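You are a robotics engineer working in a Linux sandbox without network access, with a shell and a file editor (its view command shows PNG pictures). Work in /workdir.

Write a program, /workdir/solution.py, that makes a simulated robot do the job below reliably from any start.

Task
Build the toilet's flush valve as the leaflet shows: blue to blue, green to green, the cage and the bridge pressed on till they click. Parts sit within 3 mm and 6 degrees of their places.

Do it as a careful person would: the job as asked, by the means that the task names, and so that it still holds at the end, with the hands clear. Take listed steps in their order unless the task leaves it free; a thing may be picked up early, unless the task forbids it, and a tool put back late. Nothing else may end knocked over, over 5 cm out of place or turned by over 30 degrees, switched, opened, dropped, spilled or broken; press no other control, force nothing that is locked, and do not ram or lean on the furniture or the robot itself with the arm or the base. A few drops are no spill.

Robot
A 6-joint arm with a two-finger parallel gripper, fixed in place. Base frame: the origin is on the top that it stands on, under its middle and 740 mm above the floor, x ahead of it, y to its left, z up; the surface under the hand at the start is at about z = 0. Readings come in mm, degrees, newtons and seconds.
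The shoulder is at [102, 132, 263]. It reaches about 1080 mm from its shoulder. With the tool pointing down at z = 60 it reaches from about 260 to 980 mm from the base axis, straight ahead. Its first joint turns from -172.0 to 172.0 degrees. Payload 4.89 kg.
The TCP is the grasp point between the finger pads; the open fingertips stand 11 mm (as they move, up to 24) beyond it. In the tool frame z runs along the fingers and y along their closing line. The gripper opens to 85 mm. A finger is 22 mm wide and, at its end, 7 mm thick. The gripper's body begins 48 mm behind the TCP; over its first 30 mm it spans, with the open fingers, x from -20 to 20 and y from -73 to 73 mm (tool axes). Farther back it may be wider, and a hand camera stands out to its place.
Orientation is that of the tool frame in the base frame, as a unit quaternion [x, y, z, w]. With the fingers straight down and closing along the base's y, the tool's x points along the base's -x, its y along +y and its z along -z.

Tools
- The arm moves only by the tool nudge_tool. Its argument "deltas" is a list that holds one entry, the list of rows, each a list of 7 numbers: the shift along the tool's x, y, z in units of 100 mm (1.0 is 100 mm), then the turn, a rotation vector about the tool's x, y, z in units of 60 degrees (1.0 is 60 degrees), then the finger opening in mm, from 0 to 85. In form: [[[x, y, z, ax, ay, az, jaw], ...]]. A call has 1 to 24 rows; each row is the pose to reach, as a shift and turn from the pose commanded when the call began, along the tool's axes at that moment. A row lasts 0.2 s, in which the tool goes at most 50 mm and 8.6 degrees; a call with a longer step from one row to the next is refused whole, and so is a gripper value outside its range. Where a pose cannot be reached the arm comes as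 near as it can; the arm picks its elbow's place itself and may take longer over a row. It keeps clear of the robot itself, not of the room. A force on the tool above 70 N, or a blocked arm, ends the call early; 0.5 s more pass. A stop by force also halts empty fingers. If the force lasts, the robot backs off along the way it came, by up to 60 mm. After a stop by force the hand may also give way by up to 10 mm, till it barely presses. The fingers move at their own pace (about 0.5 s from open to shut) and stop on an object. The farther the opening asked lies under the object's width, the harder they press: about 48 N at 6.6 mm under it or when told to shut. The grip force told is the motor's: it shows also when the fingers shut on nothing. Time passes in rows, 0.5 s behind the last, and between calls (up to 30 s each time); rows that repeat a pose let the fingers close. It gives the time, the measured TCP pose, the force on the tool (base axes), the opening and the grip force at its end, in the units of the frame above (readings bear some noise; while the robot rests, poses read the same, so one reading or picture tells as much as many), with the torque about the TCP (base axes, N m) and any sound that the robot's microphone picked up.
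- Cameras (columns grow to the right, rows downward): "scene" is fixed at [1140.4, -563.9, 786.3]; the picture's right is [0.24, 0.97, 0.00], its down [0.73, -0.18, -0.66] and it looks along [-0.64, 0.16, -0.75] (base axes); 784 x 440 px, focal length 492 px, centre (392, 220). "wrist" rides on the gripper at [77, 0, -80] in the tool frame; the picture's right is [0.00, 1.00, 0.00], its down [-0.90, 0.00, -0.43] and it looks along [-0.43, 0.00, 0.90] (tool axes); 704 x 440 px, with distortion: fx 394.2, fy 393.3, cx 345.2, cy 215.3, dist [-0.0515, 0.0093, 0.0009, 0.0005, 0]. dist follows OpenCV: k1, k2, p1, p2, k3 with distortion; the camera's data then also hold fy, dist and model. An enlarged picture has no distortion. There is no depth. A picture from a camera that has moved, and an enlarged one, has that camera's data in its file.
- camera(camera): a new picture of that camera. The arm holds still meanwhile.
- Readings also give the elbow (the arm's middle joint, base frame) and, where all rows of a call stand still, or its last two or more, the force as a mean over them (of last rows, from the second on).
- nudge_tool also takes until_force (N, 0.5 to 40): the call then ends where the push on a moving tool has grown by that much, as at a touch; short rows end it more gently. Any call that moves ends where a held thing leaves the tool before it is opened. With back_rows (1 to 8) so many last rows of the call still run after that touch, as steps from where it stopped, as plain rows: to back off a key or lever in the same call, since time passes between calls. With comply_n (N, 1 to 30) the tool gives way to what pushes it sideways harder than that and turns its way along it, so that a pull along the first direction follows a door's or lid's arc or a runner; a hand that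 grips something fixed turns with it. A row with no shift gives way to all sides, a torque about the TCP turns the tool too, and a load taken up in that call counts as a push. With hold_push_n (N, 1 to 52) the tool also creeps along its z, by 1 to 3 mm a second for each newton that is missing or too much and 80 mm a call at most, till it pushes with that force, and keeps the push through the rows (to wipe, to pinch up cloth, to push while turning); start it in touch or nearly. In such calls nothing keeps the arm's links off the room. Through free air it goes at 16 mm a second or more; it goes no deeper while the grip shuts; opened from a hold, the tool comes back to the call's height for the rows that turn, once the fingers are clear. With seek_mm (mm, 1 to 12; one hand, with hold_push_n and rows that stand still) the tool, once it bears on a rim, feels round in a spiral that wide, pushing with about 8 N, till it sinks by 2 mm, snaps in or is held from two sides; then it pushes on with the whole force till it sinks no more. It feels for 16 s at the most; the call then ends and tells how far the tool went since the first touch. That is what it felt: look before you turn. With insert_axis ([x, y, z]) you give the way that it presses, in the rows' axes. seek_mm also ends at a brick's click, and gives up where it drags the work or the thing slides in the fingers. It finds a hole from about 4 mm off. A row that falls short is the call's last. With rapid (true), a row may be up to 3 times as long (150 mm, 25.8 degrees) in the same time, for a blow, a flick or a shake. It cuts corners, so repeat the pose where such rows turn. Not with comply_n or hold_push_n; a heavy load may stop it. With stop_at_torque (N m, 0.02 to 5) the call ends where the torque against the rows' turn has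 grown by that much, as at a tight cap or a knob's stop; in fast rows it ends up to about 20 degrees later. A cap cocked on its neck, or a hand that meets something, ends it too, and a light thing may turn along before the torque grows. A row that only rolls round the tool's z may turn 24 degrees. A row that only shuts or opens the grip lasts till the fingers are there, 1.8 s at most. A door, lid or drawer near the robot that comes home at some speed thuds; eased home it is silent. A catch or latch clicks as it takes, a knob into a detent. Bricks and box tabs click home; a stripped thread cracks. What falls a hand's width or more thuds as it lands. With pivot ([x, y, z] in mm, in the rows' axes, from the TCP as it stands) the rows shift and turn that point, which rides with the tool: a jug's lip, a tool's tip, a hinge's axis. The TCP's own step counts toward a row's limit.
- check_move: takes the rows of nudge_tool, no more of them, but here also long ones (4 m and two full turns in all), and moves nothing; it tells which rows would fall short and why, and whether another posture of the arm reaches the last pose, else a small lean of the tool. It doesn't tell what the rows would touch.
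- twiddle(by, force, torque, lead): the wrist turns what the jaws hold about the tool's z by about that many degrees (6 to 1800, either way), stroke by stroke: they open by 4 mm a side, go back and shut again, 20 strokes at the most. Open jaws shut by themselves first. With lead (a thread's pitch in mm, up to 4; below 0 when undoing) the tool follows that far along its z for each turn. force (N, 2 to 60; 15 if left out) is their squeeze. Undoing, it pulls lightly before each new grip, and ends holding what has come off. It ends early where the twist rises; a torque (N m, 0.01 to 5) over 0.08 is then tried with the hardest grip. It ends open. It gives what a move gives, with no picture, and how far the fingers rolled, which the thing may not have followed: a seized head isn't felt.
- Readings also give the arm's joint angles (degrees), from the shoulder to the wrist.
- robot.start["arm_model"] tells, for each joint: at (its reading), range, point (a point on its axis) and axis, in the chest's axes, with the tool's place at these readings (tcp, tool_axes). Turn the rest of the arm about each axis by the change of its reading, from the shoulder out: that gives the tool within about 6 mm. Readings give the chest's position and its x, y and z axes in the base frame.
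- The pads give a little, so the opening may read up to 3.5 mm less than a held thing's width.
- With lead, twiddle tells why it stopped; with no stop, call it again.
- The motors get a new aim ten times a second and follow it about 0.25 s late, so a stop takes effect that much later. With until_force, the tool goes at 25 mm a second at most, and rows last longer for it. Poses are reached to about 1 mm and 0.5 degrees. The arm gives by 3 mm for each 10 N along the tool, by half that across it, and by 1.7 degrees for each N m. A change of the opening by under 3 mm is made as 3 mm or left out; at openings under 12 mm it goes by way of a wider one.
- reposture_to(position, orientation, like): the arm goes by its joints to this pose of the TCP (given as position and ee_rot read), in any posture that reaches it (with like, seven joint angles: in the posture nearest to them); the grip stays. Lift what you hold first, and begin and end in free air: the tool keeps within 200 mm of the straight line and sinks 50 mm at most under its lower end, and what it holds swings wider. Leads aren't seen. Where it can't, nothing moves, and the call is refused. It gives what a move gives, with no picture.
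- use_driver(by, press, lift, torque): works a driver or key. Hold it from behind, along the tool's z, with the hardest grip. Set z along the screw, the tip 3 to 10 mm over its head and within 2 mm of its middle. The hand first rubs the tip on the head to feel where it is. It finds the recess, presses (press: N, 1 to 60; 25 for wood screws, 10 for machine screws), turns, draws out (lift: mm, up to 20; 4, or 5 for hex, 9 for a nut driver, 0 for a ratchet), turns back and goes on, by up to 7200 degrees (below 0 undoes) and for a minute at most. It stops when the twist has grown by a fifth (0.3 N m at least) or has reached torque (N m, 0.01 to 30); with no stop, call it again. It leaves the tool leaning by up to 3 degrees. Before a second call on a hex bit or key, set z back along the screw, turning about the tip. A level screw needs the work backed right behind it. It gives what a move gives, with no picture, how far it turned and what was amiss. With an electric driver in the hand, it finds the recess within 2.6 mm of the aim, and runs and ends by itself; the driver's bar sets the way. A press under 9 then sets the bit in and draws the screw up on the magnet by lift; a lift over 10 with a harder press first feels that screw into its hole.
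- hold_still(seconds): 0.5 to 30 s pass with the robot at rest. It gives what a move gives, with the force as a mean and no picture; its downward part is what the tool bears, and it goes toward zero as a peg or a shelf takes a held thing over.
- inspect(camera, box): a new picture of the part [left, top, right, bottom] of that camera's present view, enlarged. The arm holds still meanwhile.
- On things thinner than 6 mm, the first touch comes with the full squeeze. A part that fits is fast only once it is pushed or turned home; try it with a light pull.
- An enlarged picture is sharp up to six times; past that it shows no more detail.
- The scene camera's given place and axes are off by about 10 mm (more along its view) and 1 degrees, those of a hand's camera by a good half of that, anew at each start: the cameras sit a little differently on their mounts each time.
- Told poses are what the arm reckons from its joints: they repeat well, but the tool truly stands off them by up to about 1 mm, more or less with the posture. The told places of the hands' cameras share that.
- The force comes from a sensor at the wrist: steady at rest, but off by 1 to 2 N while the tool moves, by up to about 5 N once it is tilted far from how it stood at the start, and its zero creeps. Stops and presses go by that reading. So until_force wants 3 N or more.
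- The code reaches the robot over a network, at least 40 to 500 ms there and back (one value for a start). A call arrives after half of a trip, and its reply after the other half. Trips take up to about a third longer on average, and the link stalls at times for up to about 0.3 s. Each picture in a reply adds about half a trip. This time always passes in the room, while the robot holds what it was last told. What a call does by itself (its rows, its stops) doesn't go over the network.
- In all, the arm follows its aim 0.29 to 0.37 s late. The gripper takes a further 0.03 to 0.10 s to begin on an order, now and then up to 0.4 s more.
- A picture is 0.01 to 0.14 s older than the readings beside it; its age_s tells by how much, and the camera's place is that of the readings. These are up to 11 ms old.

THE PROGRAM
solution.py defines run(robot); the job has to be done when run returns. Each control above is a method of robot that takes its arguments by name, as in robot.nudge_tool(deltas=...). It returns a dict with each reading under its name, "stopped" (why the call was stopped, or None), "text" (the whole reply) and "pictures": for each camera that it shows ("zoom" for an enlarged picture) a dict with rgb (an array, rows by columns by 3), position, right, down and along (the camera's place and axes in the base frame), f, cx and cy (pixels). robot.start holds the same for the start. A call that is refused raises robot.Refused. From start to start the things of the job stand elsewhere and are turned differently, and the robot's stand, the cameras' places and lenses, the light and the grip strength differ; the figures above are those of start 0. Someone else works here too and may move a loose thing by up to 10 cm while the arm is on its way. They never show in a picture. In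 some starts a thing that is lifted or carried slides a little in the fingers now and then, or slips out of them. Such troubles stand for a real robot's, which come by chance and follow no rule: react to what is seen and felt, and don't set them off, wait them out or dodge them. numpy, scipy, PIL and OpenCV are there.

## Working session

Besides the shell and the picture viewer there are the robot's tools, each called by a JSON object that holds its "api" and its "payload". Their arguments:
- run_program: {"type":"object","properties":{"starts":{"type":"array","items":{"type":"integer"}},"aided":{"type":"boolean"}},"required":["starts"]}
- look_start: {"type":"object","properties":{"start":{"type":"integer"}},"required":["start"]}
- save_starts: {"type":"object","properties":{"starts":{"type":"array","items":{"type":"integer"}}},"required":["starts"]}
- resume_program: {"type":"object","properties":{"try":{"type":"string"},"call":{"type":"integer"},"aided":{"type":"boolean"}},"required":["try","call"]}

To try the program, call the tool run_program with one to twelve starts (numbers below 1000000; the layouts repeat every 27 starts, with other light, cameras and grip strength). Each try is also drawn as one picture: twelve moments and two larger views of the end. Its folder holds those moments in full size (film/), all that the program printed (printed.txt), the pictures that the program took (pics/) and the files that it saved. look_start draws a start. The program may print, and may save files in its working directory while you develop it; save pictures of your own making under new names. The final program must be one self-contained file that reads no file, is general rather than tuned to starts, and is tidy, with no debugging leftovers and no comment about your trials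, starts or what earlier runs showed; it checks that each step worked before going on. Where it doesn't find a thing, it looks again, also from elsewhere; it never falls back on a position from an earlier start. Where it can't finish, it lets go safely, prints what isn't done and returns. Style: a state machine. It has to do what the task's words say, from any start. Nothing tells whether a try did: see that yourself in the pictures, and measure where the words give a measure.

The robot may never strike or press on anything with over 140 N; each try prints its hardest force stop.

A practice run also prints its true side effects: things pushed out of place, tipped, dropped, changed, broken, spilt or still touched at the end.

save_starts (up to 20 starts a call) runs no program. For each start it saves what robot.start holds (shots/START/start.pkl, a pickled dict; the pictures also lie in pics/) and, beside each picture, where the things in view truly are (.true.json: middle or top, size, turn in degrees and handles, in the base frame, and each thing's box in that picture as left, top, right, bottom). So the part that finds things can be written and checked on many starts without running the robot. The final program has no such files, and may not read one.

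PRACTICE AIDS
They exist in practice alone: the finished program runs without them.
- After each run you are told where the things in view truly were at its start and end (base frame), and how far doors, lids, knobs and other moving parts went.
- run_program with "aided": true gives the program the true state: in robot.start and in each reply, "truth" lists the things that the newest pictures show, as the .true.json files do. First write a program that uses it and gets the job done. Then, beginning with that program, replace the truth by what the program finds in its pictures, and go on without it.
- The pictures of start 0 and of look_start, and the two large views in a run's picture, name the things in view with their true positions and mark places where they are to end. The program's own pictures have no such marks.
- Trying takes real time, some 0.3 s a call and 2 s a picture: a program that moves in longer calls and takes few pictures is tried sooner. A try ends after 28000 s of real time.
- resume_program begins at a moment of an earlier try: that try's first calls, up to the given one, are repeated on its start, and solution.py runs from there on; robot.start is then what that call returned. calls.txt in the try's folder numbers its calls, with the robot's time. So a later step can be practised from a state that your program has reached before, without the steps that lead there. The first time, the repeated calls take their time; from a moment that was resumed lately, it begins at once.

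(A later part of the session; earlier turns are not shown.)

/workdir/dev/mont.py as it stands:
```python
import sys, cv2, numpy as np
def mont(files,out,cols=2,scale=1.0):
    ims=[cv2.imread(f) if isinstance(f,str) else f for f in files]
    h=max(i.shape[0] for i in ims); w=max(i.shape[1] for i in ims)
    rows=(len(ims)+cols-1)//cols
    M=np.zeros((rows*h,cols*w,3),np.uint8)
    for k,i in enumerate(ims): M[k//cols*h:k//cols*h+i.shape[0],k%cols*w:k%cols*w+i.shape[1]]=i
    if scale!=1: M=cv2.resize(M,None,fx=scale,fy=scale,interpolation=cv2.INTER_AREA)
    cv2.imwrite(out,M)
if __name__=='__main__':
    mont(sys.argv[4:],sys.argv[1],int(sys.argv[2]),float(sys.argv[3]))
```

```bash
cd /workdir && cat dev/src/40_bench.py
```

```text
# ---------------------------------------------------------------- what is known of the bench

LEVEL = (8, 8, 0, 0, 0, 8)
FINE = (1.5, 1, 0.7, 0.5, 0.4, 0.3)
GOOD = 0.42


class Fixture(Thing):
    """A thing that stands on the table and is not to be moved."""

    def __init__(self, name, shape):
        super().__init__(shape, doubt=LEVEL)
        self.name, self.rests = name, [np.eye(4)]


class Base(Fixture):
    """The valve's base, with all that is fitted to it."""

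    def __init__(self):
        super().__init__("base", base_shape())

    def floor(self, point):
        return PLATE[2] * (np.abs(carry(inverse(self.pose), point)[:2]) < PLATE[:2]).all()


class Tray(Fixture):
    def __init__(self):
        super().__init__("tray", tray_shape())

    def floor(self, point):
        return TRAY_FLOOR * (np.abs(carry(inverse(self.pose), point)[:2]) < TRAY).all()


class Grip(NamedTuple):
    """Two opposite faces of a part, from a low to a high z and half a breadth to each side."""

    width: float
    low: float
    high: float
    half: float = 0
    turn: float = 0  # of the closing line from the part's y
    offset: float = 0  # of the fingers' middle along the closing line


class Part(Thing):
    """A piece of the valve."""

    seat = None  # its foot on the base when it is fitted
    entry = 0  # the height of its foot at which it meets the valve
    grips = ()  # where it can be taken
    squeeze = 6  # how far under its width the fingers close
    bite = 6  # how far the pads must reach over it for a safe hold
    plays = (8, 14, 22, 32, 42)  # how far over its width they may be open before
    sway = (4, 1)  # how far it may slide along the pads, and tip across them
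    headroom = 1.5  # how near the fingertips may come to what it lies on
    lean = 60  # how far the hand may lean while it fits the part
    drop = 0  # how far the part may be left to slide home
    press = 0  # the opening of the fingers when they press it down
    clicks = False  # whether it has to be pressed till it clicks
    tilts = (0 * Y, 90 * Y, 180 * Y)  # the ways in which it can lie
    wobble = 5  # how far askew of those it may be
    perch = 0  # how far above the floor a rim or a holder may bear it
    stands = True  # whether it can be put down upright
    reversible = False  # whether it is the same upside down

    def __init__(self, name, shape, **traits):
        super().__init__(shape)
        vars(self).update(traits, name=name)
        self.rests = rests_of(shape, self.tilts) + [frame(0.7 * self.perch * Z)] * (self.perch > 5)
        self.set_down(None, 0)

    @property
    def height(self):
        return 2 * self.shape.middle[2]

    def set_down(self, pose, since):
        self.pose, self.since, self.resting = pose, since, True
        self.doubt = (6, 6, 6, self.wobble, self.wobble, self.wobble * bool(self.shape.boxes))


def valve_parts():
    """The parts in the leaflet's order. The seal is taken by its wall, so that it stays round."""
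    a_float = dict(entry=ROD_TOP, grips=[Grip(37, 0, 28)], press=14, tilts=(0 * Y, 90 * Y), wobble=2, reversible=True)
    a_button = dict(entry=140, squeeze=5, lean=80, drop=8, wobble=1.5, perch=4, stands=False)
    return [
        Part("seal", seal_shape(), seat=(0, 0, 30), entry=36, squeeze=5, bite=3, plays=(8, 14), sway=(1, 6),
             grips=[Grip(13.2, 0, 9, offset=side * 17.1) for side in (-1, 1)], headroom=0.2, lean=13, drop=4, press=32,
             tilts=(0 * Y, 90 * Y), wobble=8, reversible=True),
        Part("overflow tube", tube_shape(), seat=(0, 0, 26), entry=39, grips=[Grip(24, 30, 76)], press=16,
             tilts=(0 * Y, 100.5 * Y, 48 * Y, 180 * Y), perch=1),
        Part("cage", cage_shape(), seat=(0, 0, 18), entry=102, grips=[Grip(57, 44, 86)], squeeze=7, press=34,
             clicks=True),
        Part("blue float", float_shape(BLUE), seat=(-ROD, 0, 40), **a_float),
        Part("green float", float_shape(GREEN), seat=(ROD, 0, 66), **a_float),
        Part("bridge", bridge_shape(), seat=(0, 0, 104), entry=ROD_TOP, squeeze=7, bite=4, clicks=True,
             grips=[Grip(38, 2, 36, 0, 0), Grip(38, 2, 36, 0, 180),
                    Grip(79.4, 12, 36, 17, 90), Grip(79.4, 12, 36, 17, 270)],
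             tilts=(0 * X, 90 * X, -90 * X, 180 * X, 25 * X, -25 * X, 10 * Y, -10 * Y), wobble=8, perch=14),
        Part("blue button", button_shape(BLUE, 13.35, 5.4), seat=(-20, 0, 116), grips=[Grip(26.7, 15, 35)], **a_button),
        Part("green button", button_shape(GREEN, 9.3, 3.85), seat=(20, 0, 116), grips=[Grip(18.6, 15, 35)], **a_button),
    ]


class Bench:
    """All pictures so far, and the poses of the things that they show. A thing that isn't found has no pose."""

    def __init__(self):
        self.views, self.wrist_camera, self.scene_camera = [], Camera(), Camera()
        self.base, self.leaflet = Base(), Fixture("leaflet", leaflet_shape())
        self.trays = [Tray(), Tray()]
        self.parts = valve_parts()  # those that are yet to be fitted
        self.stand, self.settled = Thing(stand_shape(), np.eye(4)), False

    @property
    def scenery(self):
        return placed(self.stand, self.base, self.leaflet, *self.trays, *self.parts)

    def add(self, picture, camera):
        self.views.append(View(picture, camera, len(self.views)))
        return self.views[-1]

    def witnesses(self, thing, most=4):
        """The newest wrist views that show the thing as it now stands."""
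        return [view for view in self.views if view.camera is self.wrist_camera and view.number >= thing.since
                and view.shows(view.pixels(thing.middle), -thing.shape.radius)][-most:]

    def rating(self, thing, views):
        shares, marks = np.reshape([view.agreement(thing, self.scenery) for view in views], (-1, 2)).T
        return shares @ marks / (shares.sum() + 0.15)

    def candidates(self, thing, view, poses=None):
        """(rating, pose) of likely places of the thing in this view, the best first."""
        kept, thing.pose = thing.pose, None
        found = []
        for thing.pose in poses or view.guesses(thing, self.scenery):
            adjust([thing], [view], self.scenery, np.geomspace(thing.shape.radius / 40 + 1, 0.5, 16))
            found.append((self.rating(thing, [view]), thing.pose))
        thing.pose = kept
        return sorted(found, key=first, reverse=True)

    def choose(self, thing, found, witnesses):
        """Gives the thing that one of the candidate poses which its witnesses bear out best, if they do at all."""
        best = (GOOD, None)
        for _, thing.pose in sorted(found, key=first, reverse=True)[:6]:
            views = witnesses or self.witnesses(thing)
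            adjust([thing], views, self.scenery, (2, 2) + FINE)
            best = max(best, (self.rating(thing, views), thing.pose), key=first)
        thing.pose = best[1]

    def find(self, thing, views, poses=None):
        """Searches the views for the thing."""
        found = [pair for view in views for pair in self.candidates(thing, view, poses)]
        self.choose(thing, found, views if len(views) == 1 else None)

    def track(self, thing, view, share, strict):
        """Refits the thing with a new view that shows this share of it; older views count while they agree."""
        older, least = [other for other in self.witnesses(thing) if other is not view], GOOD * share / (share + 0.15)
        found = self.candidates(thing, view, [thing.pose])
        if thing in self.parts or found[0][0] < least:
            found += self.candidates(thing, view)
        rating, pose = max(found, key=first)
        if rating < least:
            thing.pose = None if thing not in self.trays and (strict or rating < least / 2) else thing.pose
            return
        if thing is not self.base:
            self.choose(thing, found, older + [view])
        if (thing is self.base or thing.pose is None or self.rating(thing, [view]) < rating - 0.06
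                or self.rating(thing, older) < GOOD):
            thing.pose, thing.since = pose, view.number

    def review(self, view, focus, ignored):
        """Checks what a new view shows, refits the thing in focus, and looks out for what is missing."""
        for thing in placed(self.base, *self.trays, *self.parts):
            share, mark = view.agreement(thing, self.scenery)
            doubtful = share > 0.6 and mark < GOOD and view.is_near(thing) and thing is not ignored
            if doubtful or thing is focus and share > 0.2:
                self.track(thing, view, share, thing in (focus, self.base))
        for thing in (self.base, *self.parts):
            if thing.pose is None and thing is not ignored:
                thing.set_down(None, view.number)
                self.find(thing, [view])

    def foresee(self, thing, tool, hand):
        """The share of the thing that the wrist camera would see with the tool and the hand's things at this pose."""
        view = copy.copy([view for view in self.views if view.camera is self.wrist_camera][-1])
        view.told, view.hand = tool @ CAMERA, hand
        return view.outline(thing, self.scenery)[2]

    def between_fingers(self, hold, view):
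        """The hold as the view shows it: nearly as it was, unless the part has clearly slid or swung in the pads."""
        (hand, held), view.hand = view.hand, view.hand[:1]
        tool, expected, valve = hand.pose, held.pose, placed(self.base)
        held.doubt = np.repeat((0.12, 0.25), 3)
        adjust([held], [view], valve, FINE)
        best = max((view.agreement(held, valve)[1] + 0.05, held.pose), (GOOD - 0.05, expected), key=first)
        (across, closing), (slide, tip) = np.abs(hold.pose[:3, :2].T), hold.part.sway
        held.doubt = np.r_[np.maximum(slide * (1 - closing), 0.5), np.maximum(1 + 6 * closing, tip * across)]
        held.doubt[5] *= bool(held.shape.boxes)
        pads = carry(tool, (tip_of(hold.width) - 10) * Z)
        for down, swing in itertools.product(range(0, 3 * slide, 5), (0, -9, 9, -18, 18)):
            held.pose = frame(-down * Z) @ turned_about(pads, swing * tool[:3, 1]) @ expected
            adjust([held], [view], valve, (3, 2.5, 2, 2) + FINE + FINE[-2:])
            change = inverse(expected) @ held.pose
            rating = view.agreement(held, valve)[1] - 0.004 * norm(change[:3, 3]) - 0.002 * norm(turn_of(change))
            best = max(best, (rating, held.pose), key=first)
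        return Hold(hold.part, inverse(best[1]) @ tool, hold.width)

    def on_valve(self, part, view):
        """Fits the part on its way down the valve; its pose against its seat, or None if it isn't there."""
        seat = self.base.pose @ frame(part.seat)
        part.resting, part.doubt = False, (0.3, 0.3, 5, 3, 3, 1 * bool(part.shape.boxes))
        poses = [raised(seat, height) for height in spread(0, part.entry - part.seat[2], 5)]
        rating, part.pose = self.candidates(part, view, poses)[0]
        part.set_down(part.pose if rating > GOOD - 0.1 else None, part.since)
        part.resting = part.pose is None
        return None if part.pose is None else inverse(seat) @ part.pose

    def join(self, part):
        """Makes a fitted part a piece of the base."""
        self.parts.remove(part)
        self.base.shape = self.base.shape.joined(part.shape, part.seat)

    def bare(self, points):
        """Whether a picture shows nothing but the table at all these points."""
        for view in self.views:
            pixels = view.pixels(points)
            if view.shows(pixels).all() and (sample(view.colours, pixels[None], cv2.INTER_NEAREST) == TABLE).all():
                return True
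        return False

    def sketch(self, view):
        """Finds the large things roughly."""
        for thing in (self.base, *self.trays):
            if thing.pose is None:
                self.find(thing, [view])
        if self.leaflet.pose is None and self.base.pose is not None:
            self.find(self.leaflet, [view], self.leaflet_poses(view))

    def leaflet_poses(self, view):
        """Poses in which the leaflet faces the base and has its printed seal on a red blob."""
        _, _, stats, middles = cv2.connectedComponentsWithStats((view.colours == RED).astype(np.uint8))
        poses = []
        for pixel, error in itertools.product(middles[1:][stats[1:, 4] > 20], (-24, -12, 0, 12, 24)):
            spot = view.on_level(pixel, PRINTED_SEAL[2] + error) - error * Z
            x, y, _ = spot - self.base.middle
            if 180 < np.hypot(x, y) < 500:
                facing = np.degrees(np.arctan2(-x, y))
                poses += [frame(spot, (facing + off) * Z) @ frame(-PRINTED_SEAL) for off in range(-18, 19, 6)]
        return poses

    def calibrate(self, views):
        """Works out from views of the base how the wrist camera sits, and with it where the large things stand."""
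        base, rough = self.base, self.base.pose
        base.doubt = (8, 8, 8, 0.5, 0.5, 8)
        found = [(view, *pair) for view in views for pair in self.candidates(base, view)[:1] if pair[0] > GOOD]
        base.doubt = LEVEL
        if len(found) < 3:
            return False
        terms = np.vstack([np.c_[-view.told[:3, :3], X, Y] for view, _, _ in found])
        solved = np.linalg.lstsq(terms, np.concatenate([pose[:3, 3] for _, _, pose in found]), rcond=0.02)[0]
        self.wrist_camera.pose = frame(solved[:3])
        base.pose = frame((*solved[3:], 0), turn_of(found[-1][2]) * Z)
        adjust([base], views, [], (4, 3, 3, 2, 2) + FINE + FINE[-2:], [self.wrist_camera])
        if min(self.rating(base, [view]) for view in views) < GOOD:
            base.pose, self.wrist_camera.pose = rough, np.eye(4)
            return False
        shift = frame(base.pose[:3, 3] - rough[:3, 3])
        for thing in placed(self.leaflet, *self.trays):
            thing.pose = shift @ thing.pose
        scene = self.views[0]
        self.scene_camera.pose = inverse(scene.told) @ shift @ scene.told
        return True

    def settle(self):
        """Fits the large things and both cameras to all views together, and tells the trays apart by their holders."""
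        things = placed(self.base, self.leaflet, *self.trays)
        for thing in things[1:]:
            adjust([thing], self.witnesses(thing), things, np.geomspace(8, 1, 12))
        adjust(things, self.views[:1], things, np.geomspace(6, 1, 8), [self.scene_camera], fixed=things)
        adjust(things, self.views, things, FINE, [self.wrist_camera, self.scene_camera])
        for tray in placed(*self.trays):
            options = [(self.rating(Thing(holders(Shape()), pose), self.witnesses(tray)), holders, pose)
                       for holders in (with_body_holders, with_top_holders)
                       for pose in (tray.pose, tray.pose @ frame(turn=180 * Z))]
            _, holders, tray.pose = max(options, key=first)
            tray.shape = holders(tray_shape())
        self.settled = True


def placed(*things):
    return [thing for thing in things if thing.pose is not None]
```

```bash
cd /workdir && cat dev/src/80_job.py dev/src/70_hand.py
```

```text
# ---------------------------------------------------------------- the job

VISITS = dict(decide=50, search=30, align=24, scan=4)  # how often a state may come up for one part, if not 8 times
LIGHT, FIRM, PUSHES = 7, 12, (26, 38, 50)  # newtons: a touch, a part sliding home, and a click


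class Job:
    """A state machine: each state is a method that returns the next state, or None at the end."""

    def __init__(self, robot):
        self.hand, self.bench, self.visits = Hand(robot), Bench(), Counter()
        self.grasping, self.move = Move(), Move()  # the last grasp, and the grasp or delivery under way
        self.hold, self.tilt = None, 0  # how the part is held, and how it lay before
        self.on_valve, self.felt_home, self.unseen = False, False, 0  # what is known of the part once it is let go
        self.failures, self.leads, self.unclicked = [], [], []

    def run(self):
        """Goes from state to state. One that comes up too often ends the job; one that breaks off is recovered from."""
        state = self.survey
        while state:
            self.visits[state.__name__] += 1
            if self.visits[state.__name__] > VISITS.get(state.__name__, 8):
                state = self.give_up
            try:
                state = state()
            except Exception as error:
                print(f"The step {state.__name__} broke off: {error}")
                state = None if state == self.give_up else self.recover
            if state and self.hold and not self.hand.gripping:
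                state = self.slipped
        undone = [f"the {part.name} is not fitted" for part in self.bench.parts]
        undone += [f"the {part.name} did not click" for part in self.unclicked]
        print("Not done: " + "; ".join(undone) if undone else "The valve is built.")

    # ---- states

    def survey(self):
        """Finds the large things with the scene camera, moving the arm aside if it hides some."""
        self.bench = bench = Bench()
        bench.sketch(bench.add(self.hand.scene(), bench.scene_camera))
        if posture_for(self.hand.pose) is None or self.hand.joints[0] < -100:
            self.hand.unfold()
        wanted = [bench.base] if self.visits["survey"] > 2 else [bench.base, bench.leaflet, *bench.trays]
        if placed(*wanted) == wanted:
            return self.calibrate
        self.step_aside(self.visits["survey"])
        return self.survey

    def calibrate(self):
        """Looks at the base from three sides, to learn how the wrist camera sits."""
        views = []
        for _ in range(3):
            if not self.travel(viewpoint(self.bench, self.hand.joints, self.bench.base.middle, 300, unlike=views)):
                return self.recover
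            views.append(self.picture())
        return self.take_stock if self.bench.calibrate(views) else self.survey

    def take_stock(self):
        """Looks into the trays and finds the parts, the most striking ones first."""
        bench = self.bench
        for tray in placed(*bench.trays):
            if self.travel(viewpoint(bench, self.hand.joints, tray.middle, 340)):
                self.picture()
        bench.settle()
        for part in sorted(bench.parts, key=lambda part: (GREY in part.shape.colours, -part.height)):
            bench.find(part, bench.views[-3:])
        return self.decide

    def decide(self):
        """Picks the next step from what is known."""
        if not self.bench.settled:
            return self.survey
        if not self.bench.parts:
            return self.finish
        if self.bench.base.pose is None:
            return self.search
        if self.hold or self.on_valve:
            return self.bring if self.hold else self.check
        if self.part.pose is None:
            return self.search
        self.move = self.planner().taking()
        return self.approach if self.move.cost < NEVER else self.shove

    def search(self):
        """Looks with the wrist camera at the next place where the valve or the part may be."""
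        sought = self.sought
        if not self.leads:
            return self.scan
        if self.travel(viewpoint(self.bench, self.hand.joints, self.leads.pop(0), 370, unlike=self.bench.views[-1:])):
            self.look(sought)
        if sought.pose is not None:
            self.leads = []
        return self.decide

    def scan(self):
        """Gathers places to search: what the scene camera shows of the kind, and the surroundings of the trays."""
        bench, sought = self.bench, self.sought
        self.step_aside(self.visits["scan"])
        view = bench.add(self.hand.scene(), bench.scene_camera)
        spots = [carry(pose, sought.shape.middle) for _, pose in bench.candidates(sought, view)[:3]]
        spots += [thing.middle for thing in placed(bench.base, *bench.trays)]
        spots += view.patches(view.unexplained(bench.scenery), sought.shape)
        for spot in spots:
            if all(norm(spot - lead) > 110 for lead in self.leads):
                self.leads.append(spot)
        return self.search

    def shove(self):
        """Where the fingers have no room, looks again, and if need be pushes the part a little way into the open."""
        hand, part = self.hand, self.part
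        if not self.travel(viewpoint(self.bench, hand.joints, part.middle, 280, unlike=self.bench.views[-1:])):
            part.pose = None
            return self.recover
        self.look(part)
        if self.sought.pose is None or self.planner().taking().cost < NEVER:
            return self.decide
        self.move, hand.opening = self.planner().shoving(), 0
        if self.move.cost == NEVER or self.come_down(self.move.tool, LOOSE_HEIGHT) > 3:
            return self.recover
        hand.follow(between(self.move.tool, self.move.goal, 3), until_force=LIGHT / 2)
        part.set_down(frame((hand.pose - self.move.tool)[:3, 3] * (1, 1, 0)) @ part.pose, len(self.bench.views))
        self.rise_to(LOOSE_HEIGHT)
        return self.shove

    def approach(self):
        """Looks at the part from just above it, and amends the plan to what it sees."""
        part, expected = self.part, self.part.middle
        self.hand.opening = self.move.opening
        if not self.travel(self.lookout(part, 0.55, LOOSE_HEIGHT)):
            return self.recover
        self.look(part)
        if part.pose is None or self.bench.base.pose is None or norm(part.middle - expected) > 15:
            if part.pose is None:
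                self.leads = [expected]
                self.failures.append(self.move.tool)
            return self.decide
        planner = self.planner()
        same = planner.taking([[self.move.hold]])
        self.move = same if same.cost < self.move.cost + 12 else planner.taking()
        return self.grasp if self.move.cost < NEVER else self.decide

    def grasp(self):
        """Closes the fingers on the part, and lifts it if they hold something of its width."""
        hand, part, move = self.hand, self.part, self.move
        hand.opening = move.opening
        if self.come_down(move.tool, LOOSE_HEIGHT) < 2.5:
            hand.grip(move.hold.width - part.squeeze)
            if hand.gripping and abs(hand.width - move.hold.width) < 5:
                self.grasping, self.hold, self.tilt = move, move.hold, angle(part.pose[:3, 2], Z)
                part.set_down(None, len(self.bench.views))
                hand.clicked = False
                return self.decide if self.rise_to(LOOSE_HEIGHT, 9) else self.recover
            hand.grip(move.opening)
        return self.recover

    def bring(self):
        """Carries the part to its seat, or to a bare place where it can be taken better."""
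        self.move = self.planner().delivery(self.hold, self.tilt)
        if self.move.cost == NEVER:
            self.failures += [self.grasping.tool] * 2
            self.move = self.grasping
            return self.put_back
        lookout = self.lookout(self.bench.base, 0.35 * self.move.fitting, self.headway)
        return self.align if self.travel(lookout) else self.recover

    def align(self):
        """Looks at the held part and the valve together, until the part stands right over its place."""
        planned = self.move
        self.look(self.bench.base if planned.fitting else None)
        if self.bench.base.pose is None:
            self.leads = [planned.goal[:3, 3]]
            return self.decide
        self.move = self.planner().amended(planned, self.hold, self.tilt)
        if self.move.cost == NEVER or norm(self.move.goal[:3, 3] - planned.goal[:3, 3]) > 15:
            return self.decide
        way = inverse(self.hand.pose) @ self.gate
        if norm(way[:3, 3]) < 30 and norm(turn_of(way)) < 5 or not self.move.fitting:
            return self.insert
        return self.align if self.come_down(self.gate, self.headway) < 25 else self.recover

    def insert(self):
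        """Lowers the part to its place, and stops where it meets something."""
        hand, gate, move = self.hand, self.gate, self.move
        if not move.fitting:
            return self.release if self.come_down(raised(move.tool, -1), self.headway) < 10 else self.recover
        end = raised(move.tool, 0 if move.short else -1.5)
        near = raised(end, min(6, gate[2, 3] - end[2, 3]))
        way = between(hand.pose, gate, 5) + [gate] + between(gate, near, 3.2) + between(near, end, 1.6)
        hand.follow(way, until_force=FIRM)
        return self.release if self.way_left < 3 else self.stuck

    def stuck(self):
        """The part has met something: it backs off for another look, and every other time feels for the way first."""
        hand = self.hand
        if self.visits["stuck"] % 2 == 0:
            hand.seek()
            hand.follow(between(hand.pose, raised(hand.pose, -self.way_left - 1.5), 3.5), until_force=FIRM)
            if self.way_left < 3:
                return self.release
            self.failures.append(self.move.tool)
        hand.rise(self.gate[2, 3] + 8 - hand.pose[2, 3], 8)
        return self.decide if self.visits["stuck"] % 4 == 0 else self.align

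    def release(self):
        """Lets the part go, unless a look shows that the valve is no longer under it."""
        if self.move.fitting:
            share, mark = self.picture().agreement(self.bench.base, self.bench.scenery)
            if share > 0.15 and mark < GOOD - 0.1 and self.visits["release"] < 4:
                self.rise_to(self.headway)
                return self.decide
        self.on_valve = self.move.fitting
        self.let_go(self.move.goal, self.move.opening)
        return self.press if self.on_valve and self.part.clicks and not self.hand.clicked else self.decide

    def put_back(self):
        """Sets the part down where it was taken from."""
        self.come_down(self.grasping.tool, LOOSE_HEIGHT)
        self.let_go(self.hand.pose @ inverse(self.hold.pose), self.grasping.opening)
        return self.decide

    def check(self):
        """Looks whether the part sits on its seat."""
        bench, part = self.bench, self.part
        part.pose = bench.base.pose @ frame(part.seat)
        unlike = bench.views[-1:] * (self.visits["check"] > 1)
        if not self.travel(viewpoint(bench, self.hand.joints, part.middle, 220, -12, unlike, part)):
            return self.recover
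        self.leads = [part.middle]
        view = self.look(bench.base)
        if bench.base.pose is None:
            return self.decide
        off, pressed = bench.on_valve(part, view), self.visits["press"] >= 3
        centred = off is not None and norm(off[:2, 3]) < 3
        straight = centred and angle(off[:3, 2], Z) < 6
        home = straight and off[2, 3] < 2.5 or self.felt_home and (centred or off is None)
        if home and (self.hand.clicked or pressed or not part.clicks):
            return self.tick_off
        self.unseen = self.unseen + 1 if off is None else 0
        if self.unseen == 1:
            return self.check
        worth_a_touch = straight or home or self.unseen == 2 or centred and not self.visits["press"]
        self.on_valve = worth_a_touch and not pressed and self.planner().pressing().cost < NEVER
        return self.press if self.on_valve else self.decide

    def press(self):
        """Pushes the part down from above: gently, or harder and harder until it clicks."""
        hand, part = self.hand, self.part
        self.move = self.planner().pressing()
        if self.move.cost == NEVER:
            return self.decide
        hand.opening = part.press
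        if self.come_down(raised(self.move.tool, -6), self.headway) < 12 and hand.touched and part.clicks:
            for force in PUSHES:
                if not hand.clicked:
                    hand.push(force)
        self.felt_home = (hand.touched or hand.clicked) and abs(self.way_left) < 2
        hand.rise(35)
        return self.decide

    def tick_off(self):
        """The part is fitted; on to the next."""
        if self.part.clicks and not self.hand.clicked:
            self.unclicked.append(self.part)
        self.bench.join(self.part)
        self.on_valve, self.failures, self.leads = False, [], []
        self.visits.clear()
        return self.decide

    def slipped(self):
        """The part has left the fingers: it is on the valve or somewhere below the hand."""
        place, base = carry(self.hand.pose @ inverse(self.hold.pose), self.part.shape.middle), self.bench.base
        self.on_valve = base.pose is not None and norm((place - base.middle)[:2]) < 90
        self.leads = [place * (1, 1, 0)]
        self.let_go(None, min(85, self.hold.width + LET_GO))
        return self.decide

    def recover(self):
        """After a move that failed the hand goes up; the pose that it aimed at is shunned if that happens again."""
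        if self.move.tool is not None:
            self.failures.append(self.move.tool)
        if not self.rise_to(SAFE_HEIGHT) or self.visits["recover"] % 4 == 0:
            self.hand.unfold()
        return self.decide

    def give_up(self):
        """Sets down what the hand holds, and ends."""
        if self.hold:
            self.put_back()
        return self.finish()

    def finish(self):
        """Takes the hand clear of the valve."""
        self.rise_to(SAFE_HEIGHT + 60)

    # ---- what the states share

    @property
    def part(self):
        return self.bench.parts[0]

    @property
    def sought(self):
        return self.bench.base if self.bench.base.pose is None else self.part

    @property
    def headway(self):
        """The height from which the hand comes down on the valve."""
        top = self.bench.base.shape.skin[:, 2].max()
        return 20 + (max(top, self.part.seat[2] + self.part.height + 10) if self.on_valve else top)

    @property
    def gate(self):
        """The tool's pose with the part just above where it meets the valve."""
        return raised(self.move.goal, self.part.entry - self.part.seat[2] + 6) @ self.hold.pose

    @property
    def way_left(self):
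        return self.hand.pose[2, 3] - self.move.tool[2, 3]

    def planner(self):
        return Planner(self.bench, self.part, self.hand.joints, self.failures[1:], self.visits["release"])

    def things_in_hand(self, tool):
        things = [Thing(hand_shape(round(self.hold.width if self.hold else self.hand.opening)), tool)]
        return things + ([Thing(self.part.shape, tool @ inverse(self.hold.pose))] if self.hold else [])

    def points(self):
        """Points of the hand and its load, in the tool's frame."""
        return np.vstack([carry(thing.pose, thing.shape.skin[::3]) for thing in self.things_in_hand(np.eye(4))])

    def picture(self):
        view = self.bench.add(self.hand.picture(), self.bench.wrist_camera)
        view.hand = self.things_in_hand(self.hand.pose)
        return view

    def look(self, focus):
        """Takes a picture and brings up to date what is known of the hold and of the bench."""
        view = self.picture()
        if self.hold:
            self.hold = self.bench.between_fingers(self.hold, view)
            view.hand = self.things_in_hand(self.hand.pose)
        self.bench.review(view, focus, self.part if self.hold or self.on_valve else None)
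        return view

    def above(self, tool, height):
        """The pose over this one at which hand and load are that high."""
        return arm_at(ascent(tool, height - carry(tool, self.points())[:, 2].min())[-1])[0]

    def lookout(self, thing, enough, height):
        """A pose over the planned one, drawn back along the fingers if that shows the camera enough of the thing."""
        terrain, options = Surroundings(self.bench), []
        for back in (0, 50, 100, 150):
            pose = self.move.tool @ frame(-back * Z)
            if back == 0 or posture_for(pose) is not None:
                pose = self.above(pose, height)
                if back == 0 or terrain.room(carry(pose, self.points())) > 16:
                    share = self.bench.foresee(thing, pose, self.things_in_hand(pose))
                    options.append((min(share, enough) - back / 2000, pose))
        return max(options, key=first)[1]

    def travel(self, goal):
        """Goes over all that is in the way, and high if something tall isn't found; tells whether it came there."""
        if goal is None:
            return False
        bench = self.bench
        heights = (310,) if bench.leaflet.pose is None or bench.base.pose is None else (0, SAFE_HEIGHT, 230, 310)
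        stride = STRIDE * (0.6 if self.hold else 1)
        return self.hand.follow(route(Surroundings(bench), self.hand.pose, goal, self.points(), heights, stride))

    def come_down(self, tool, height):
        """Goes over the pose and feels its way down to it; how far from it the tool stays."""
        way = inverse(self.hand.pose) @ tool
        beside = norm((self.hand.pose - tool)[:2, 3]) > 20 or norm(turn_of(way)) > 12
        if not beside or self.travel(self.above(tool, height)):
            way = ascent(tool, self.hand.pose[2, 3] - tool[2, 3], 5)
            self.hand.follow([arm_at(joints)[0] for joints in way[-1:] + way[::-1]], until_force=LIGHT)
        return norm((self.hand.pose - tool)[:3, 3])

    def rise_to(self, height, stride=15):
        return self.hand.rise(height - carry(self.hand.pose, self.points())[:, 2].min(), stride)

    def let_go(self, pose, opening):
        self.hold, self.felt_home, self.unseen = None, False, 0
        self.part.set_down(pose, len(self.bench.views))
        self.hand.grip(opening)
        self.rise_to(self.headway if self.on_valve else LOOSE_HEIGHT)

    def step_aside(self, count):
        """Swings the arm out of the scene camera's way, to one side or the other."""
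        x, y, _ = self.bench.views[0].told[:3, 3]
        toward, terrain = np.degrees(np.arctan2(y, x)), Surroundings(self.bench)
        wanted = sorted((toward - 75, toward + 55), key=abs)[(count - 1) % 2]
        pan = min(terrain.pans, key=lambda pan: abs(pan - wanted) + 10 * max(0, 30 - terrain.shoulder_room(pan)))
        self.travel(arm_at(drawn_in(pan, self.hand.joints[5]))[0])


def run(robot):
    Job(robot).run()
# ---------------------------------------------------------------- moving

def between(start, goal, stride):
    """Poses along the straight way to the goal, a row apart."""
    way = inverse(start) @ goal
    count = int(length_in_rows(way, stride)) + 1
    return [start @ frame(way[:3, 3] * k / count, turn_of(way) * k / count) for k in range(1, count + 1)]


class Hand:
    """The robot's moves, and what it last reported."""

    def __init__(self, robot):
        self.robot, self.opening, self.clicked, self.touched = robot, 85, False, False
        self.note(robot.start)
        self.aim = self.pose  # the pose last commanded, from which the rows count

    def note(self, reply):
        self.clicked |= "snap" in str(reply.get("heard"))
        if "position" in reply:
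            self.pose = frame(reply["position"], Rotation.from_quat(reply["ee_rot"]).as_rotvec(degrees=True))
            self.joints = np.delete(reply["joint angles"], 2)
            self.width, self.gripping = reply["grip_width"], reply["grip_force"] > 2
        return reply

    def picture(self):
        """An undistorted picture of the wrist camera, whose place also tells the tool's pose most exactly."""
        picture = self.note(self.robot.inspect(camera="wrist", box=[0, 0, 704, 440]))["pictures"]["zoom"]
        self.pose = pose_of(picture) @ inverse(CAMERA)
        self.reckon(self.aim)
        return picture

    def scene(self):
        return self.note(self.robot.camera(camera="scene"))["pictures"]["scene"]

    def rows(self, poses, **options):
        """One call through these poses; tells whether it ran to its end."""
        ways = [inverse(self.aim) @ pose for pose in poses]
        rows = [np.r_[way[:3, 3] / 100, turn_of(way) / 60, self.opening].tolist() for way in ways]
        self.touched = bool(self.note(self.robot.nudge_tool(deltas=[rows], **options))["stopped"])
        self.reckon(self.pose if self.touched or "hold_push_n" in options else poses[-1])
        return not self.touched

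    def reckon(self, aim):
        """Draws the commanded pose a little toward the measured one, or all the way if the arm fell short."""
        miss = inverse(aim) @ self.pose
        close = norm(miss[:3, 3]) < 4 and norm(turn_of(miss)) < 2
        self.aim = aim @ frame(0.25 * miss[:3, 3], 0.25 * turn_of(miss)) if close else self.pose

    def follow(self, poses, **options):
        """Goes through the poses; tells whether it came to the last one."""
        while poses:
            lead = between(self.aim, poses[0], STRIDE + 4)[:-1]
            chunk, poses = (lead + poses)[:20], (lead + poses)[20:]
            if not self.rows(chunk + chunk[-1:], **options) or norm(self.pose[:3, 3] - chunk[-1][:3, 3]) > 20:
                return False
        return True

    def rise(self, by, stride=15):
        return self.follow([arm_at(joints)[0] for joints in ascent(self.pose, by, stride)[1:]])

    def grip(self, opening):
        self.opening = opening
        self.rows([self.aim] * 3)

    def push(self, force):
        self.rows([self.aim] * 7, hold_push_n=force)

    def seek(self):
        """Feels round on a rim for the way down."""
        self.rows([self.aim] * 3, hold_push_n=8, seek_mm=4, insert_axis=(-self.pose[2, :3]).tolist())

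    def unfold(self):
        """Goes by the joints to a posture high above the table, clear of the robot's own mast."""
        joints = drawn_in(self.joints[0], self.joints[5])
        pose = arm_at(joints)[0]
        self.note(self.robot.reposture_to(position=pose[:3, 3].tolist(), like=np.insert(joints, 2, 0).tolist(),
                                          orientation=Rotation.from_matrix(pose[:3, :3]).as_quat().tolist()))
        self.aim = self.pose
```

```bash
cd /workdir && cat dev/lib.py && cat tmp/sk.py && cat tmp/tr29.py && ls runs shots | head -150 && df -h /workdir | tail -1
```

```text
import sys,pickle,glob,time; sys.path.insert(0,'/workdir/dev')
for _f in sorted(glob.glob('/workdir/dev/src/*.py')): exec(compile(open(_f).read(),_f,'exec'))
from mont import mont
np.set_printoptions(precision=2,suppress=True,linewidth=200)
SETS=(0,1,2,3,4,6,8,10,11,13,16,18)
def load(f):
    L=[p for p in pickle.load(open(f,'rb')) if 'rgb' in p]; T={}
    for p in L[::-1]:
        for t in p.get('truth') or []: T[t['name']]=t
    return L,T
def draw(v,things,rgb,k=1,scenery=(),col=(0,0,255)):
    im=cv2.resize(rgb[:,:,::-1],None,fx=k,fy=k,interpolation=cv2.INTER_CUBIC)
    for t in things:
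        P,_,_=v.outline(t,list(scenery))
        for p in v.pixels(carry(t.pose,P)): cv2.circle(im,tuple((((p+.5)*k-.5)*16).astype(int)),13,col,-1,cv2.LINE_AA,4)
    return im
def snap(v,t,mm=16):
    P,Tn,_=v.outline(t,[]); rel=inverse(v.pose)@t.pose; q=carry(rel,P); px=v.project(q); n=unit((v.project(carry(rel,P+.1*Tn))-px)[:,::-1]*(-1,1)); k=v.f/np.median(q[:,2])
    im=cv2.GaussianBlur(v.tone,(0,0),max(1,.4*k)); gx=cv2.Sobel(im,-1,1,0); gy=cv2.Sobel(im,-1,0,1); best=(-1,0,0); g=np.arange(-mm,mm+.1,.8)
    for dx in g:
        q=px[None]+np.stack([dx+0*g,g],1)[:,None]*k
        s=np.minimum(norm(sample(gx,q)*n[None,:,:1]+sample(gy,q)*n[None,:,1:]),.5).mean(1); j=s.argmax()
        if s[j]>best[0]: best=(s[j],dx,g[j])
    return np.array([best[1],best[2],0])
def calibrated(s):
    L,T=load(f'/workdir/runs/008_start{s}/log.pkl'); cam,sc=Camera(),Camera(); V={p['name']:View(p,sc if 'scene' in p['name'] else cam,0) for p in L}
    for p in L: V[p['name']].rgb=p['rgb']; V[p['name']].jaw=p['grip']
    cam.pose,sc.pose,B=pickle.load(open('/workdir/tmp/cal.pkl','rb'))[s]
    return V,T,Thing(base_shape(),B)
def ortho(v,pose,hx,hy,k,step=20):
    x,y=np.meshgrid(np.arange(-hx,hx,1/k),np.arange(hy,-hy,-1/k)); im=sample(v.rgb,v.pixels(carry(pose,np.dstack([x,y,0*x]))),cv2.INTER_CUBIC)[:,:,::-1].copy()
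    for a in range(-300,301,step):
        for b in range(-300,301,step): cv2.circle(im,(int((a+hx)*k),int((hy-b)*k)),2 if a and b else 3,(0,0,255),-1)
    return im
def fitdims(model,x0,sig,spans,dsig=3.):
    """model(dict)->list of (view,Thing); outlines must keep their point count"""
    keys=list(x0); x=np.array([x0[k] for k in keys],float); xi=x.copy(); s=np.array([sig.get(k,dsig) for k in keys],float)
    for sp in spans:
        obs=[]
        for v,t in model(dict(zip(keys,x))):
            eye=carry(inverse(t.pose),v.pose[:3,3]); A,_=t.shape.outline(eye); P,Tn,_=v.outline(t,getattr(t,'scenery',[]))
            if len(P)<5: obs.append(None); continue
            from scipy.spatial import cKDTree
            idx=cKDTree(A).query(P)[1]; W=carry(t.pose,P); px=v.pixels(W); n=unit((v.pixels(carry(t.pose,P+.1*Tn))-px)[:,::-1]*(-1,1)); mm=np.median(norm(W-v.pose[:3,3]))/v.f
            o,w=v.edges(px,n,max(.9,sp/mm)); obs.append((idx,px,n,o*mm,w/max(sp,mm,.5)**2,mm,len(A)))
        J=[]
        for i in range(len(x)):
            y=x.copy(); y[i]+=1e-3; col=[]
            for (v,t),o in zip(model(dict(zip(keys,y))),obs):
                if o is None: continue
                A,_=t.shape.outline(carry(inverse(t.pose),v.pose[:3,3]))
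                col.append(((v.pixels(carry(t.pose,A[o[0]]))-o[1])*o[2]).sum(1)*o[5]/1e-3 if len(A)==o[6] else 0*o[3])
            J.append(np.concatenate(col))
        J=np.array(J).T; r=np.concatenate([o[3] for o in obs if o]); w=np.concatenate([o[4] for o in obs if o])
        x=x+np.linalg.solve(J.T@(J*w[:,None])+np.diag(1/s**2),J.T@(w*r)-(x-xi)/s**2)
    return dict(zip(keys,x))
def show(d): print({k:round(float(v),2) for k,v in d.items() if k[0]!='_'})
NAMES=dict(zip(['seal','overflow tube','cage','blue float','green float','bridge','blue button','green button','base'],['valve seal','overflow tube','valve cage','blue float','green float','button bridge','large flush button','small flush button','flush valve base']))
class Run:
    """a logged try: .calls, .snaps, .views (numbered as in the trace; .rgb,.truth,.call,.snap,.tool)"""
    def __init__(s,name):
        d=glob.glob(f'/workdir/runs/*{name}')[0] if '/' not in name else name; s.dir=d
        s.calls,s.snaps=pickle.load(open(d+'/log.pkl','rb')); s.cam,s.scam=Camera(),Camera(); s.views=[]; T={}; w=85
        first_call=max([x['call'] for x in s.snaps if x['state']=='survey'])
        start=max(i for i,c in enumerate(s.calls) if c[0]=='camera' and i<=first_call)
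        for i,(n,kw,r) in enumerate(s.calls):
            if isinstance(r,str): continue
            w=r.get('grip_width',w); T=dict(T,**{t['name']:t for t in r.get('truth') or []})
            if n in('inspect','camera') and i>=start:
                p=dict(list(r['pictures'].values())[0]); p['rgb']=cv2.imdecode(p['rgb'],1)
                v=View(p,s.cam if n=='inspect' else s.scam,len(s.views)); v.rgb,v.truth,v.call,v.pic=p['rgb'],T,i,p
                v.snap=next((x for x in s.snaps if x['call']>=i),s.snaps[-1])
                if n=='inspect': v.tool=v.told@inverse(CAMERA); v.hand=[Thing(hand_shape(round(w)),v.tool)]
                s.views.append(v)
        s.cam.pose,s.scam.pose=s.snaps[-1]['cam'],s.snaps[-1]['scam']
    def bench(s,k,before=False):
        """the bench as known after (or before) view k"""
        x=s.views[k].snap
        if before: x=[y for y in s.snaps if y['call']<s.views[k].call][-1]
        b=Bench(); b.wrist_camera,b.scene_camera,b.views,b.settled=s.cam,s.scam,s.views[:k+1],True
        for p in list(b.parts):
            if p.name in x['parts']: p.pose=x['parts'][p.name]
            else: b.join(p)
        b.base.pose,b.leaflet.pose=x['base'],x['leaflet']
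        for t,P in zip(b.trays,x['trays']):
            t.pose=P
            if P is not None:
                t.shape=max([(b.rating(Thing(h(Shape()),P),[v for v in s.views[:6] if v.hand]),h) for h in (with_body_holders,with_top_holders)],key=first)[1](tray_shape())
        return b
    def moves(s,a,b):
        for i in range(a,b+1):
            n,kw,r=s.calls[i]
            if n=='nudge_tool' and not isinstance(r,str): print(i,r['time_s'],len(kw['deltas'][0]),'jaw',kw['deltas'][0][-1][-1],r['position'],r['ft_force'],'w',r['grip_width'],r['grip_force'],str(r['stopped'])[:30],r.get('heard'))
def crop(v,things,c,r=80,k=3,scenery=(),size=400):
    im=draw(v,things,v.rgb,k,scenery); r=int(r*k); x,y=(v.pixels(np.array(c,float))*k).astype(int)
    im=cv2.copyMakeBorder(im,r,r,r,r,cv2.BORDER_CONSTANT); return cv2.resize(im[max(y,0):y+2*r,max(x,0):x+2*r],(size,size),interpolation=cv2.INTER_AREA)
PARTS=None
def light_bench(s):
    global PARTS
    V,cam,scam,base,leaf,trays,poses=pickle.load(open(f'/workdir/tmp/lb{s}.pkl','rb')); b=Bench(); b.wrist_camera.pose,b.scene_camera.pose,b.base.pose,b.leaflet.pose,b.settled=cam,scam,base,leaf,True
    PARTS=PARTS or b.parts; b.parts=list(PARTS)
    for k,d in enumerate(V):
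        v=View.__new__(View); vars(v).update(d,camera=b.wrist_camera if d['wrist'] else b.scene_camera,number=k,hand=[],slip=Estimate(np.eye(4))); b.views.append(v)
    for t,(P,body) in zip(b.trays,trays): t.pose,t.shape=P,(with_body_holders if body else with_top_holders)(tray_shape())
    for p,P in zip(b.parts,poses): p.set_down(P,0)
    return b
import os
lib=open('/workdir/dev/lib.py').read()
if os.environ.get('OLD'): lib=lib.replace('/workdir/dev/src/','/workdir/keep/'+os.environ['OLD']+'/')
exec(lib)
bad=[];n=0
for d in sorted(glob.glob('/workdir/runs/019_*')+glob.glob('/workdir/runs/02[1-3]_*')):
    if not os.path.exists(d+'/log.pkl'): continue
    calls,snaps=pickle.load(open(d+'/log.pkl','rb')); x=next(x for x in snaps if x['state']=='take_stock')
    r=next(c[2] for c in calls if c[0]=='camera'); p=dict(r['pictures']['scene']); p['rgb']=cv2.imdecode(p['rgb'],1); del calls
    b=Bench(); b.sketch(b.add(p,b.scene_camera)); n+=1
    for t,P in [(b.base,[x['base']]),(b.leaflet,[x['leaflet']])]+[(t,x['trays']) for t in b.trays]:
        if t.pose is None: bad.append(f"{d[14:]}:{t.name}:none")
        elif min(norm((t.pose-q)[:3,3]) for q in P if q is not None)>45: bad.append(f"{d[14:]}:{t.name}:WRONG")
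print(n,*bad)
exec(open('/workdir/dev/lib.py').read())
pal=np.array([(60,110,60),(90,160,210),(0,0,255),(255,80,0),(0,255,0),(190,190,190),(0,0,0)],np.uint8)
R=Run('021_start29'); v=R.views[0]; b=Bench(); w=b.add(v.pic,b.scene_camera); b.sketch(w)
print('tint',b.scene_camera.tint,[t.pose is not None for t in b.trays],[t is not None for t in R.snaps[-1]['trays']])
t=b.trays[0]; print([(round(float(r),2),p[:2,3].round().tolist()) for r,p in b.candidates(t,w)[:4]], w.patches(w.unexplained(b.scenery),t.shape))
tone=np.log(cv2.GaussianBlur(v.rgb.astype(np.float32),(0,0),.8)+12); warm,green=tone@(.53,.32,-.85),tone@(-.85,1.38,-.53)
for name,P in (('tray',(326,-650,4)),('tray',(230,-160,4)),('table',(100,-600,0)),('table',(450,-300,0)),('plate',(230,-470,10))):
    x,y=w.pixels(np.array(P,float)).astype(int); print(name,v.rgb[y,x],round(float(warm[y,x]),2),round(float(green[y,x]),2))
cv2.imwrite('/workdir/tmp/o.png',cv2.resize(np.hstack([v.rgb[:,:,::-1],pal[w.colours]]),None,fx=.8,fy=.8,interpolation=cv2.INTER_AREA))
runs:
002_start0
003_start0
004_start1
004_start13
004_start16
004_start6
005_start16
006_start8
008_start0
008_start1
008_start10
008_start11
008_start13
008_start16
008_start18
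008_start2
008_start3
008_start4
008_start6
008_start8
009_start0
009_start7
010_start7
011_start6
012_start0
012_start7
013_start1
013_start7
014_start1
014_start4
014_start7
015_start13
016_start0
016_start1
016_start10
016_start11
016_start13
016_start16
016_start2
016_start3
016_start4
016_start6
016_start7
016_start8
017_start12
017_start14
017_start15
017_start17
017_start18
017_start19
017_start28
017_start34
017_start40
017_start43
017_start5
017_start9
018_start5
018_start9
019_start12
019_start14
019_start15
019_start17
019_start18
019_start19
019_start28
019_start31
019_start34
019_start37
019_start40
019_start43
020_start61
021_start27
021_start29
021_start30
021_start33
021_start35
021_start38
021_start55
021_start58
021_start70
022_start121
022_start148
023_start202
023_start229
023_start256
023_start88
024_start20
024_start21
024_start22
024_start23
024_start24
024_start25
024_start26
024_start39
024_start41
024_start42

shots:
0
1
10
11
12
13
14
15
16
17
18
19
2
3
4
5
6
7
8
9
/dev/vda        252G  3.0G   79G   4% /
```

```bash
cd /workdir && cat dev/src/20_models.py && cat tmp/sum.sh tmp/stock.py
```

```text
# ---------------------------------------------------------------- what things look like

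ROD, ROD_TOP, TRAY_FLOOR = 58.0, 126.0, 4.0
PLATE, TRAY = np.array([85, 55, 10.5]), np.array([114.0, 134.0])
FLIP = frame(turn=180 * Y)
CAMERA = frame((76.87, 0, -79.8), -25.45 * Y) @ frame(turn=90 * Z)
BOARD = frame((0, -96.5, 3), 62 * X)
PRINTED_SEAL = carry(BOARD, (3, 233, 0))


def base_shape():
    shape = Shape().box(GREY, PLATE * (-1, -1, 0), PLATE).box(GREY, (-70, -8.75, 10.5), (70, 8.75, 17))
    shape.turned(GREY, [(32, 10.5), (32, 17.7), (24.4, 17.7)])
    shape.turned(GREY, [(24.4, 17.7), (24.4, 28.7), (23.4, 29.7), (14.5, 29.7)])
    shape.turned(GREY, [(14.5, 29.7), (14.5, 35), (13.5, 36), (11.3, 36), (10.3, 35), (10.3, 12)])
    for side, colour, top in ((-1, BLUE, 40), (1, GREEN, 66)):
        shape.turned(GREY, [(4, 17), (4, 124), (2.8, ROD_TOP), (0, ROD_TOP)], side * ROD)
        shape.turned(colour, [(4, top - 6), (8.5, top - 6), (8.5, top), (4, top)], side * ROD)
        shape.box(colour, (side * 38, -47, 10.5), (side * 78, -33, 10.6))
    return shape


def seal_shape():
    return Shape().turned(RED, [(15, 0), (24, 0), (24, 9), (15, 9), (15, 0)])


def tube_shape():
    shape = Shape().turned(GREY, [(0, 0), (9, 0), (9, 13)])
    shape.turned(GREY, [(9, 13), (23, 13), (23, 17), (12, 17)])
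    return shape.turned(GREY, [(12, 17), (12, 75), (11, 76), (9.3, 76), (9.3, 17), (0, 17)])


def cage_shape():
    shape = Shape().turned(GREY, [(25.5, 12), (25.5, 0), (28.5, 0), (28.5, 12)]).turned(ANY, [(28.5, 12), (28.5, 42)])
    return shape.turned(GREY, [(28.5, 42), (28.5, 86), (12.7, 86), (12.7, 82), (25.5, 82), (25.5, 42)])


def float_shape(colour):
    return Shape().turned(colour, [(6.5, 0), (19, 0), (19, 28), (6.5, 28), (4.5, 26), (4.5, 2), (6.5, 0)])


def bridge_shape():
    shape = Shape().box(GREY, (-65.6, -19, 0), (65.6, 19, 10))
    shape.box(GREY, (-39.7, -19, 10), (39.7, 19, 36))
    shape.box(ANY, (-39.71, -19.01, 25.5), (39.71, 19.01, 36.01), edged=False)
    for side, colour, bore in ((-1, BLUE, 14.15), (1, GREEN, 10.1)):
        shape.box(colour, (side * 65.6, -19, 0), (side * 72, 19, 10))
        shape.ring(4.45, 10, side * ROD).ring(4.45, 0, side * ROD).ring(bore, 36, side * 20)
    return shape


def button_shape(colour, r, dot):
    shape = Shape(3).turned(colour, [(0, 0), (2.5, 0), (2.5, 14.5)])
    shape.turned(colour, [(2.5, 14.5), (r, 14.5), (r, 25.8)])
    shape.turned(ANY, [(r, 25.8), (r, 34.5)]).turned(GREY, [(r, 34.5), (dot, 35)])
    return shape.turned(colour, [(dot, 35), (0, 35)])


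def tip_of(opening):
    """How far the fingertips stand beyond the TCP."""
    return -32.7 + 57 * np.sqrt(1 - (0.643 - (85 - opening) / 114) ** 2)


@cache
def hand_shape(opening):
    """The gripper and its camera, in the tool's frame."""
    tip, pad = tip_of(opening), opening / 2
    shape = Shape().turned(ANY, [(0, -82), (41, -82), (41, -200), (0, -200)])
    shape.box(ANY, (-21, -40, -90), (21, 40, -58)).box(ANY, (-56, -18, -116), (-30, 18, -70))
    shape.box(ANY, (30, -7, -120), (70, 7, -90)).box(ANY, (59, -15, -112), (99, 15, -75))
    for side in (-1, 1):
        shape.box(ANY, (-11, side * pad, tip - 38), (11, side * (pad + 7.5), tip))
        shape.box(ANY, (-13.5, side * (pad + 5), tip - 50), (13.5, side * (pad + 15), tip - 18))
        shape.box(ANY, (-14, side * (pad + 5), tip - 58), (14, side * (pad + 22), tip - 37))
        shape.box(ANY, (-14, side * (pad + 5), -92), (14, side * max(pad + 31, 61), tip - 44))
        lean = np.degrees(np.arcsin((pad - 5.5) / 57.5))
        shape.box(ANY, (-19.5, -5, 0), (19.5, 5, 62), frame((0, side * 13.2, -77.5), -side * lean * X))
    return shape


def tray_shape():
    shape = Shape()
    for turn, (a, b) in itertools.product((0, 180), (TRAY, TRAY[::-1])):
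        pose = frame(turn=(turn + 90 * (a > b)) * Z)
        shape.box(TAN, (a - 3.6, -b, TRAY_FLOOR), (a - 0.4, b, 14), pose, edged=False)
        for x, z in ((a - 3.6, 14), (a - 0.4, 14), (a - 0.4, 0)):
            shape.line(*carry(pose, [(x, 12 - b, z), (x, b - 12, z)]))
    return shape.box(TAN, (*-TRAY, 0), (*TRAY, TRAY_FLOOR), edged=False)


def with_body_holders(shape):
    shape.turned(TAN, [(24, 4), (24, 18), (10.8, 18), (10.8, 4)], -45, 69.5)
    return shape.turned(TAN, [(13.5, 4), (13.5, 9), (0, 9)], 45, -50)


def with_top_holders(shape):
    shape.box(TAN, (-4.4, -21.5, 4), (80.2, 12.3, 21)).ring(3, 21, 15.4, -4.6).ring(3, 21, 60.4, -4.6)
    return shape.box(TAN, (35.2, 55.3, 4), (44.7, 114.7, 13)).box(TAN, (-35.2, 55.3, 4), (-44.7, 114.7, 13))


def leaflet_shape():
    shape = Shape().box(ANY, (-210, 0, -3), (210, 297, 0), BOARD).box(GREY, (-210, -92, 0), (210, 96.5, 3))
    return shape.line(*carry(BOARD, [(81, 13, 0), (188, 13, 0), (188, 82, 0), (81, 82, 0), (81, 13, 0)]))


def stand_shape():
    """The robot's own pedestal and mast."""
    shape = Shape().box(ANY, (-112, -217, 55), (152, 142, 102)).turned(ANY, [(100, 0), (100, 55)])
    return shape.turned(ANY, [(30, 100), (30, 500)], -75, -165)


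#!/bin/sh
for d in runs/$1_start*; do echo "== ${d#*start}: $(grep -v '^      ' $d/trace.txt | awk '{print $4}' | grep -v decide | sed 's/survey/Sv/;s/calibrate/Ca/;s/take_stock/Ts/;s/approach/a/;s/grasp/g/;s/bring/b/;s/align/l/;s/insert/i/;s/release/r/;s/check/c/;s/tick_off/|/;s/press/p/;s/search/S/' | tr '\n' ' ' | sed 's/a g b l l i r p c |/+/g;s/a g b l i r p c |/+/g;s/a g b l l i r c |/+/g;s/a g b l i r c |/+/g')"; grep "thud\|REFUSED\|LOST\|Error" $d/trace.txt | cut -c1-120 | head -5; done
exec(open('/workdir/dev/lib.py').read())
# offline repeat of take_stock's part search
for d in sys.argv[1:]:
    R=Run(d); x=[x for x in R.snaps if x['state']=='take_stock'][-1]; k=max(v.number for v in R.views if v.call<=x['call'])
    b=R.bench(k); T=R.views[k].truth; t0=time.time()
    for p in b.parts: p.set_down(None,0)
    for part in sorted(b.parts, key=lambda part: (GREY in part.shape.colours, -part.height)): b.find(part,b.views[-3:])
    out=[]; low=[]
    for p in b.parts:
        t=T.get(NAMES[p.name]); P=p.pose
        if P is None: out.append(p.name+' none'); continue
        low.append(round(b.rating(p,b.witnesses(p)),2))
        if t:
            e=carry(P,p.shape.middle)-t['centre']; a=angle(P[:3,2],Z)
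            if norm(e)>3 or abs(min(a,180-a)-min(t['tilt'],180-t['tilt']))>6: out.append(f"{p.name} {np.round(e)} t{a:.0f}/{t['tilt']}")
    print(d,out,*low,f'{time.time()-t0:.0f}s',flush=True); del R,b
```

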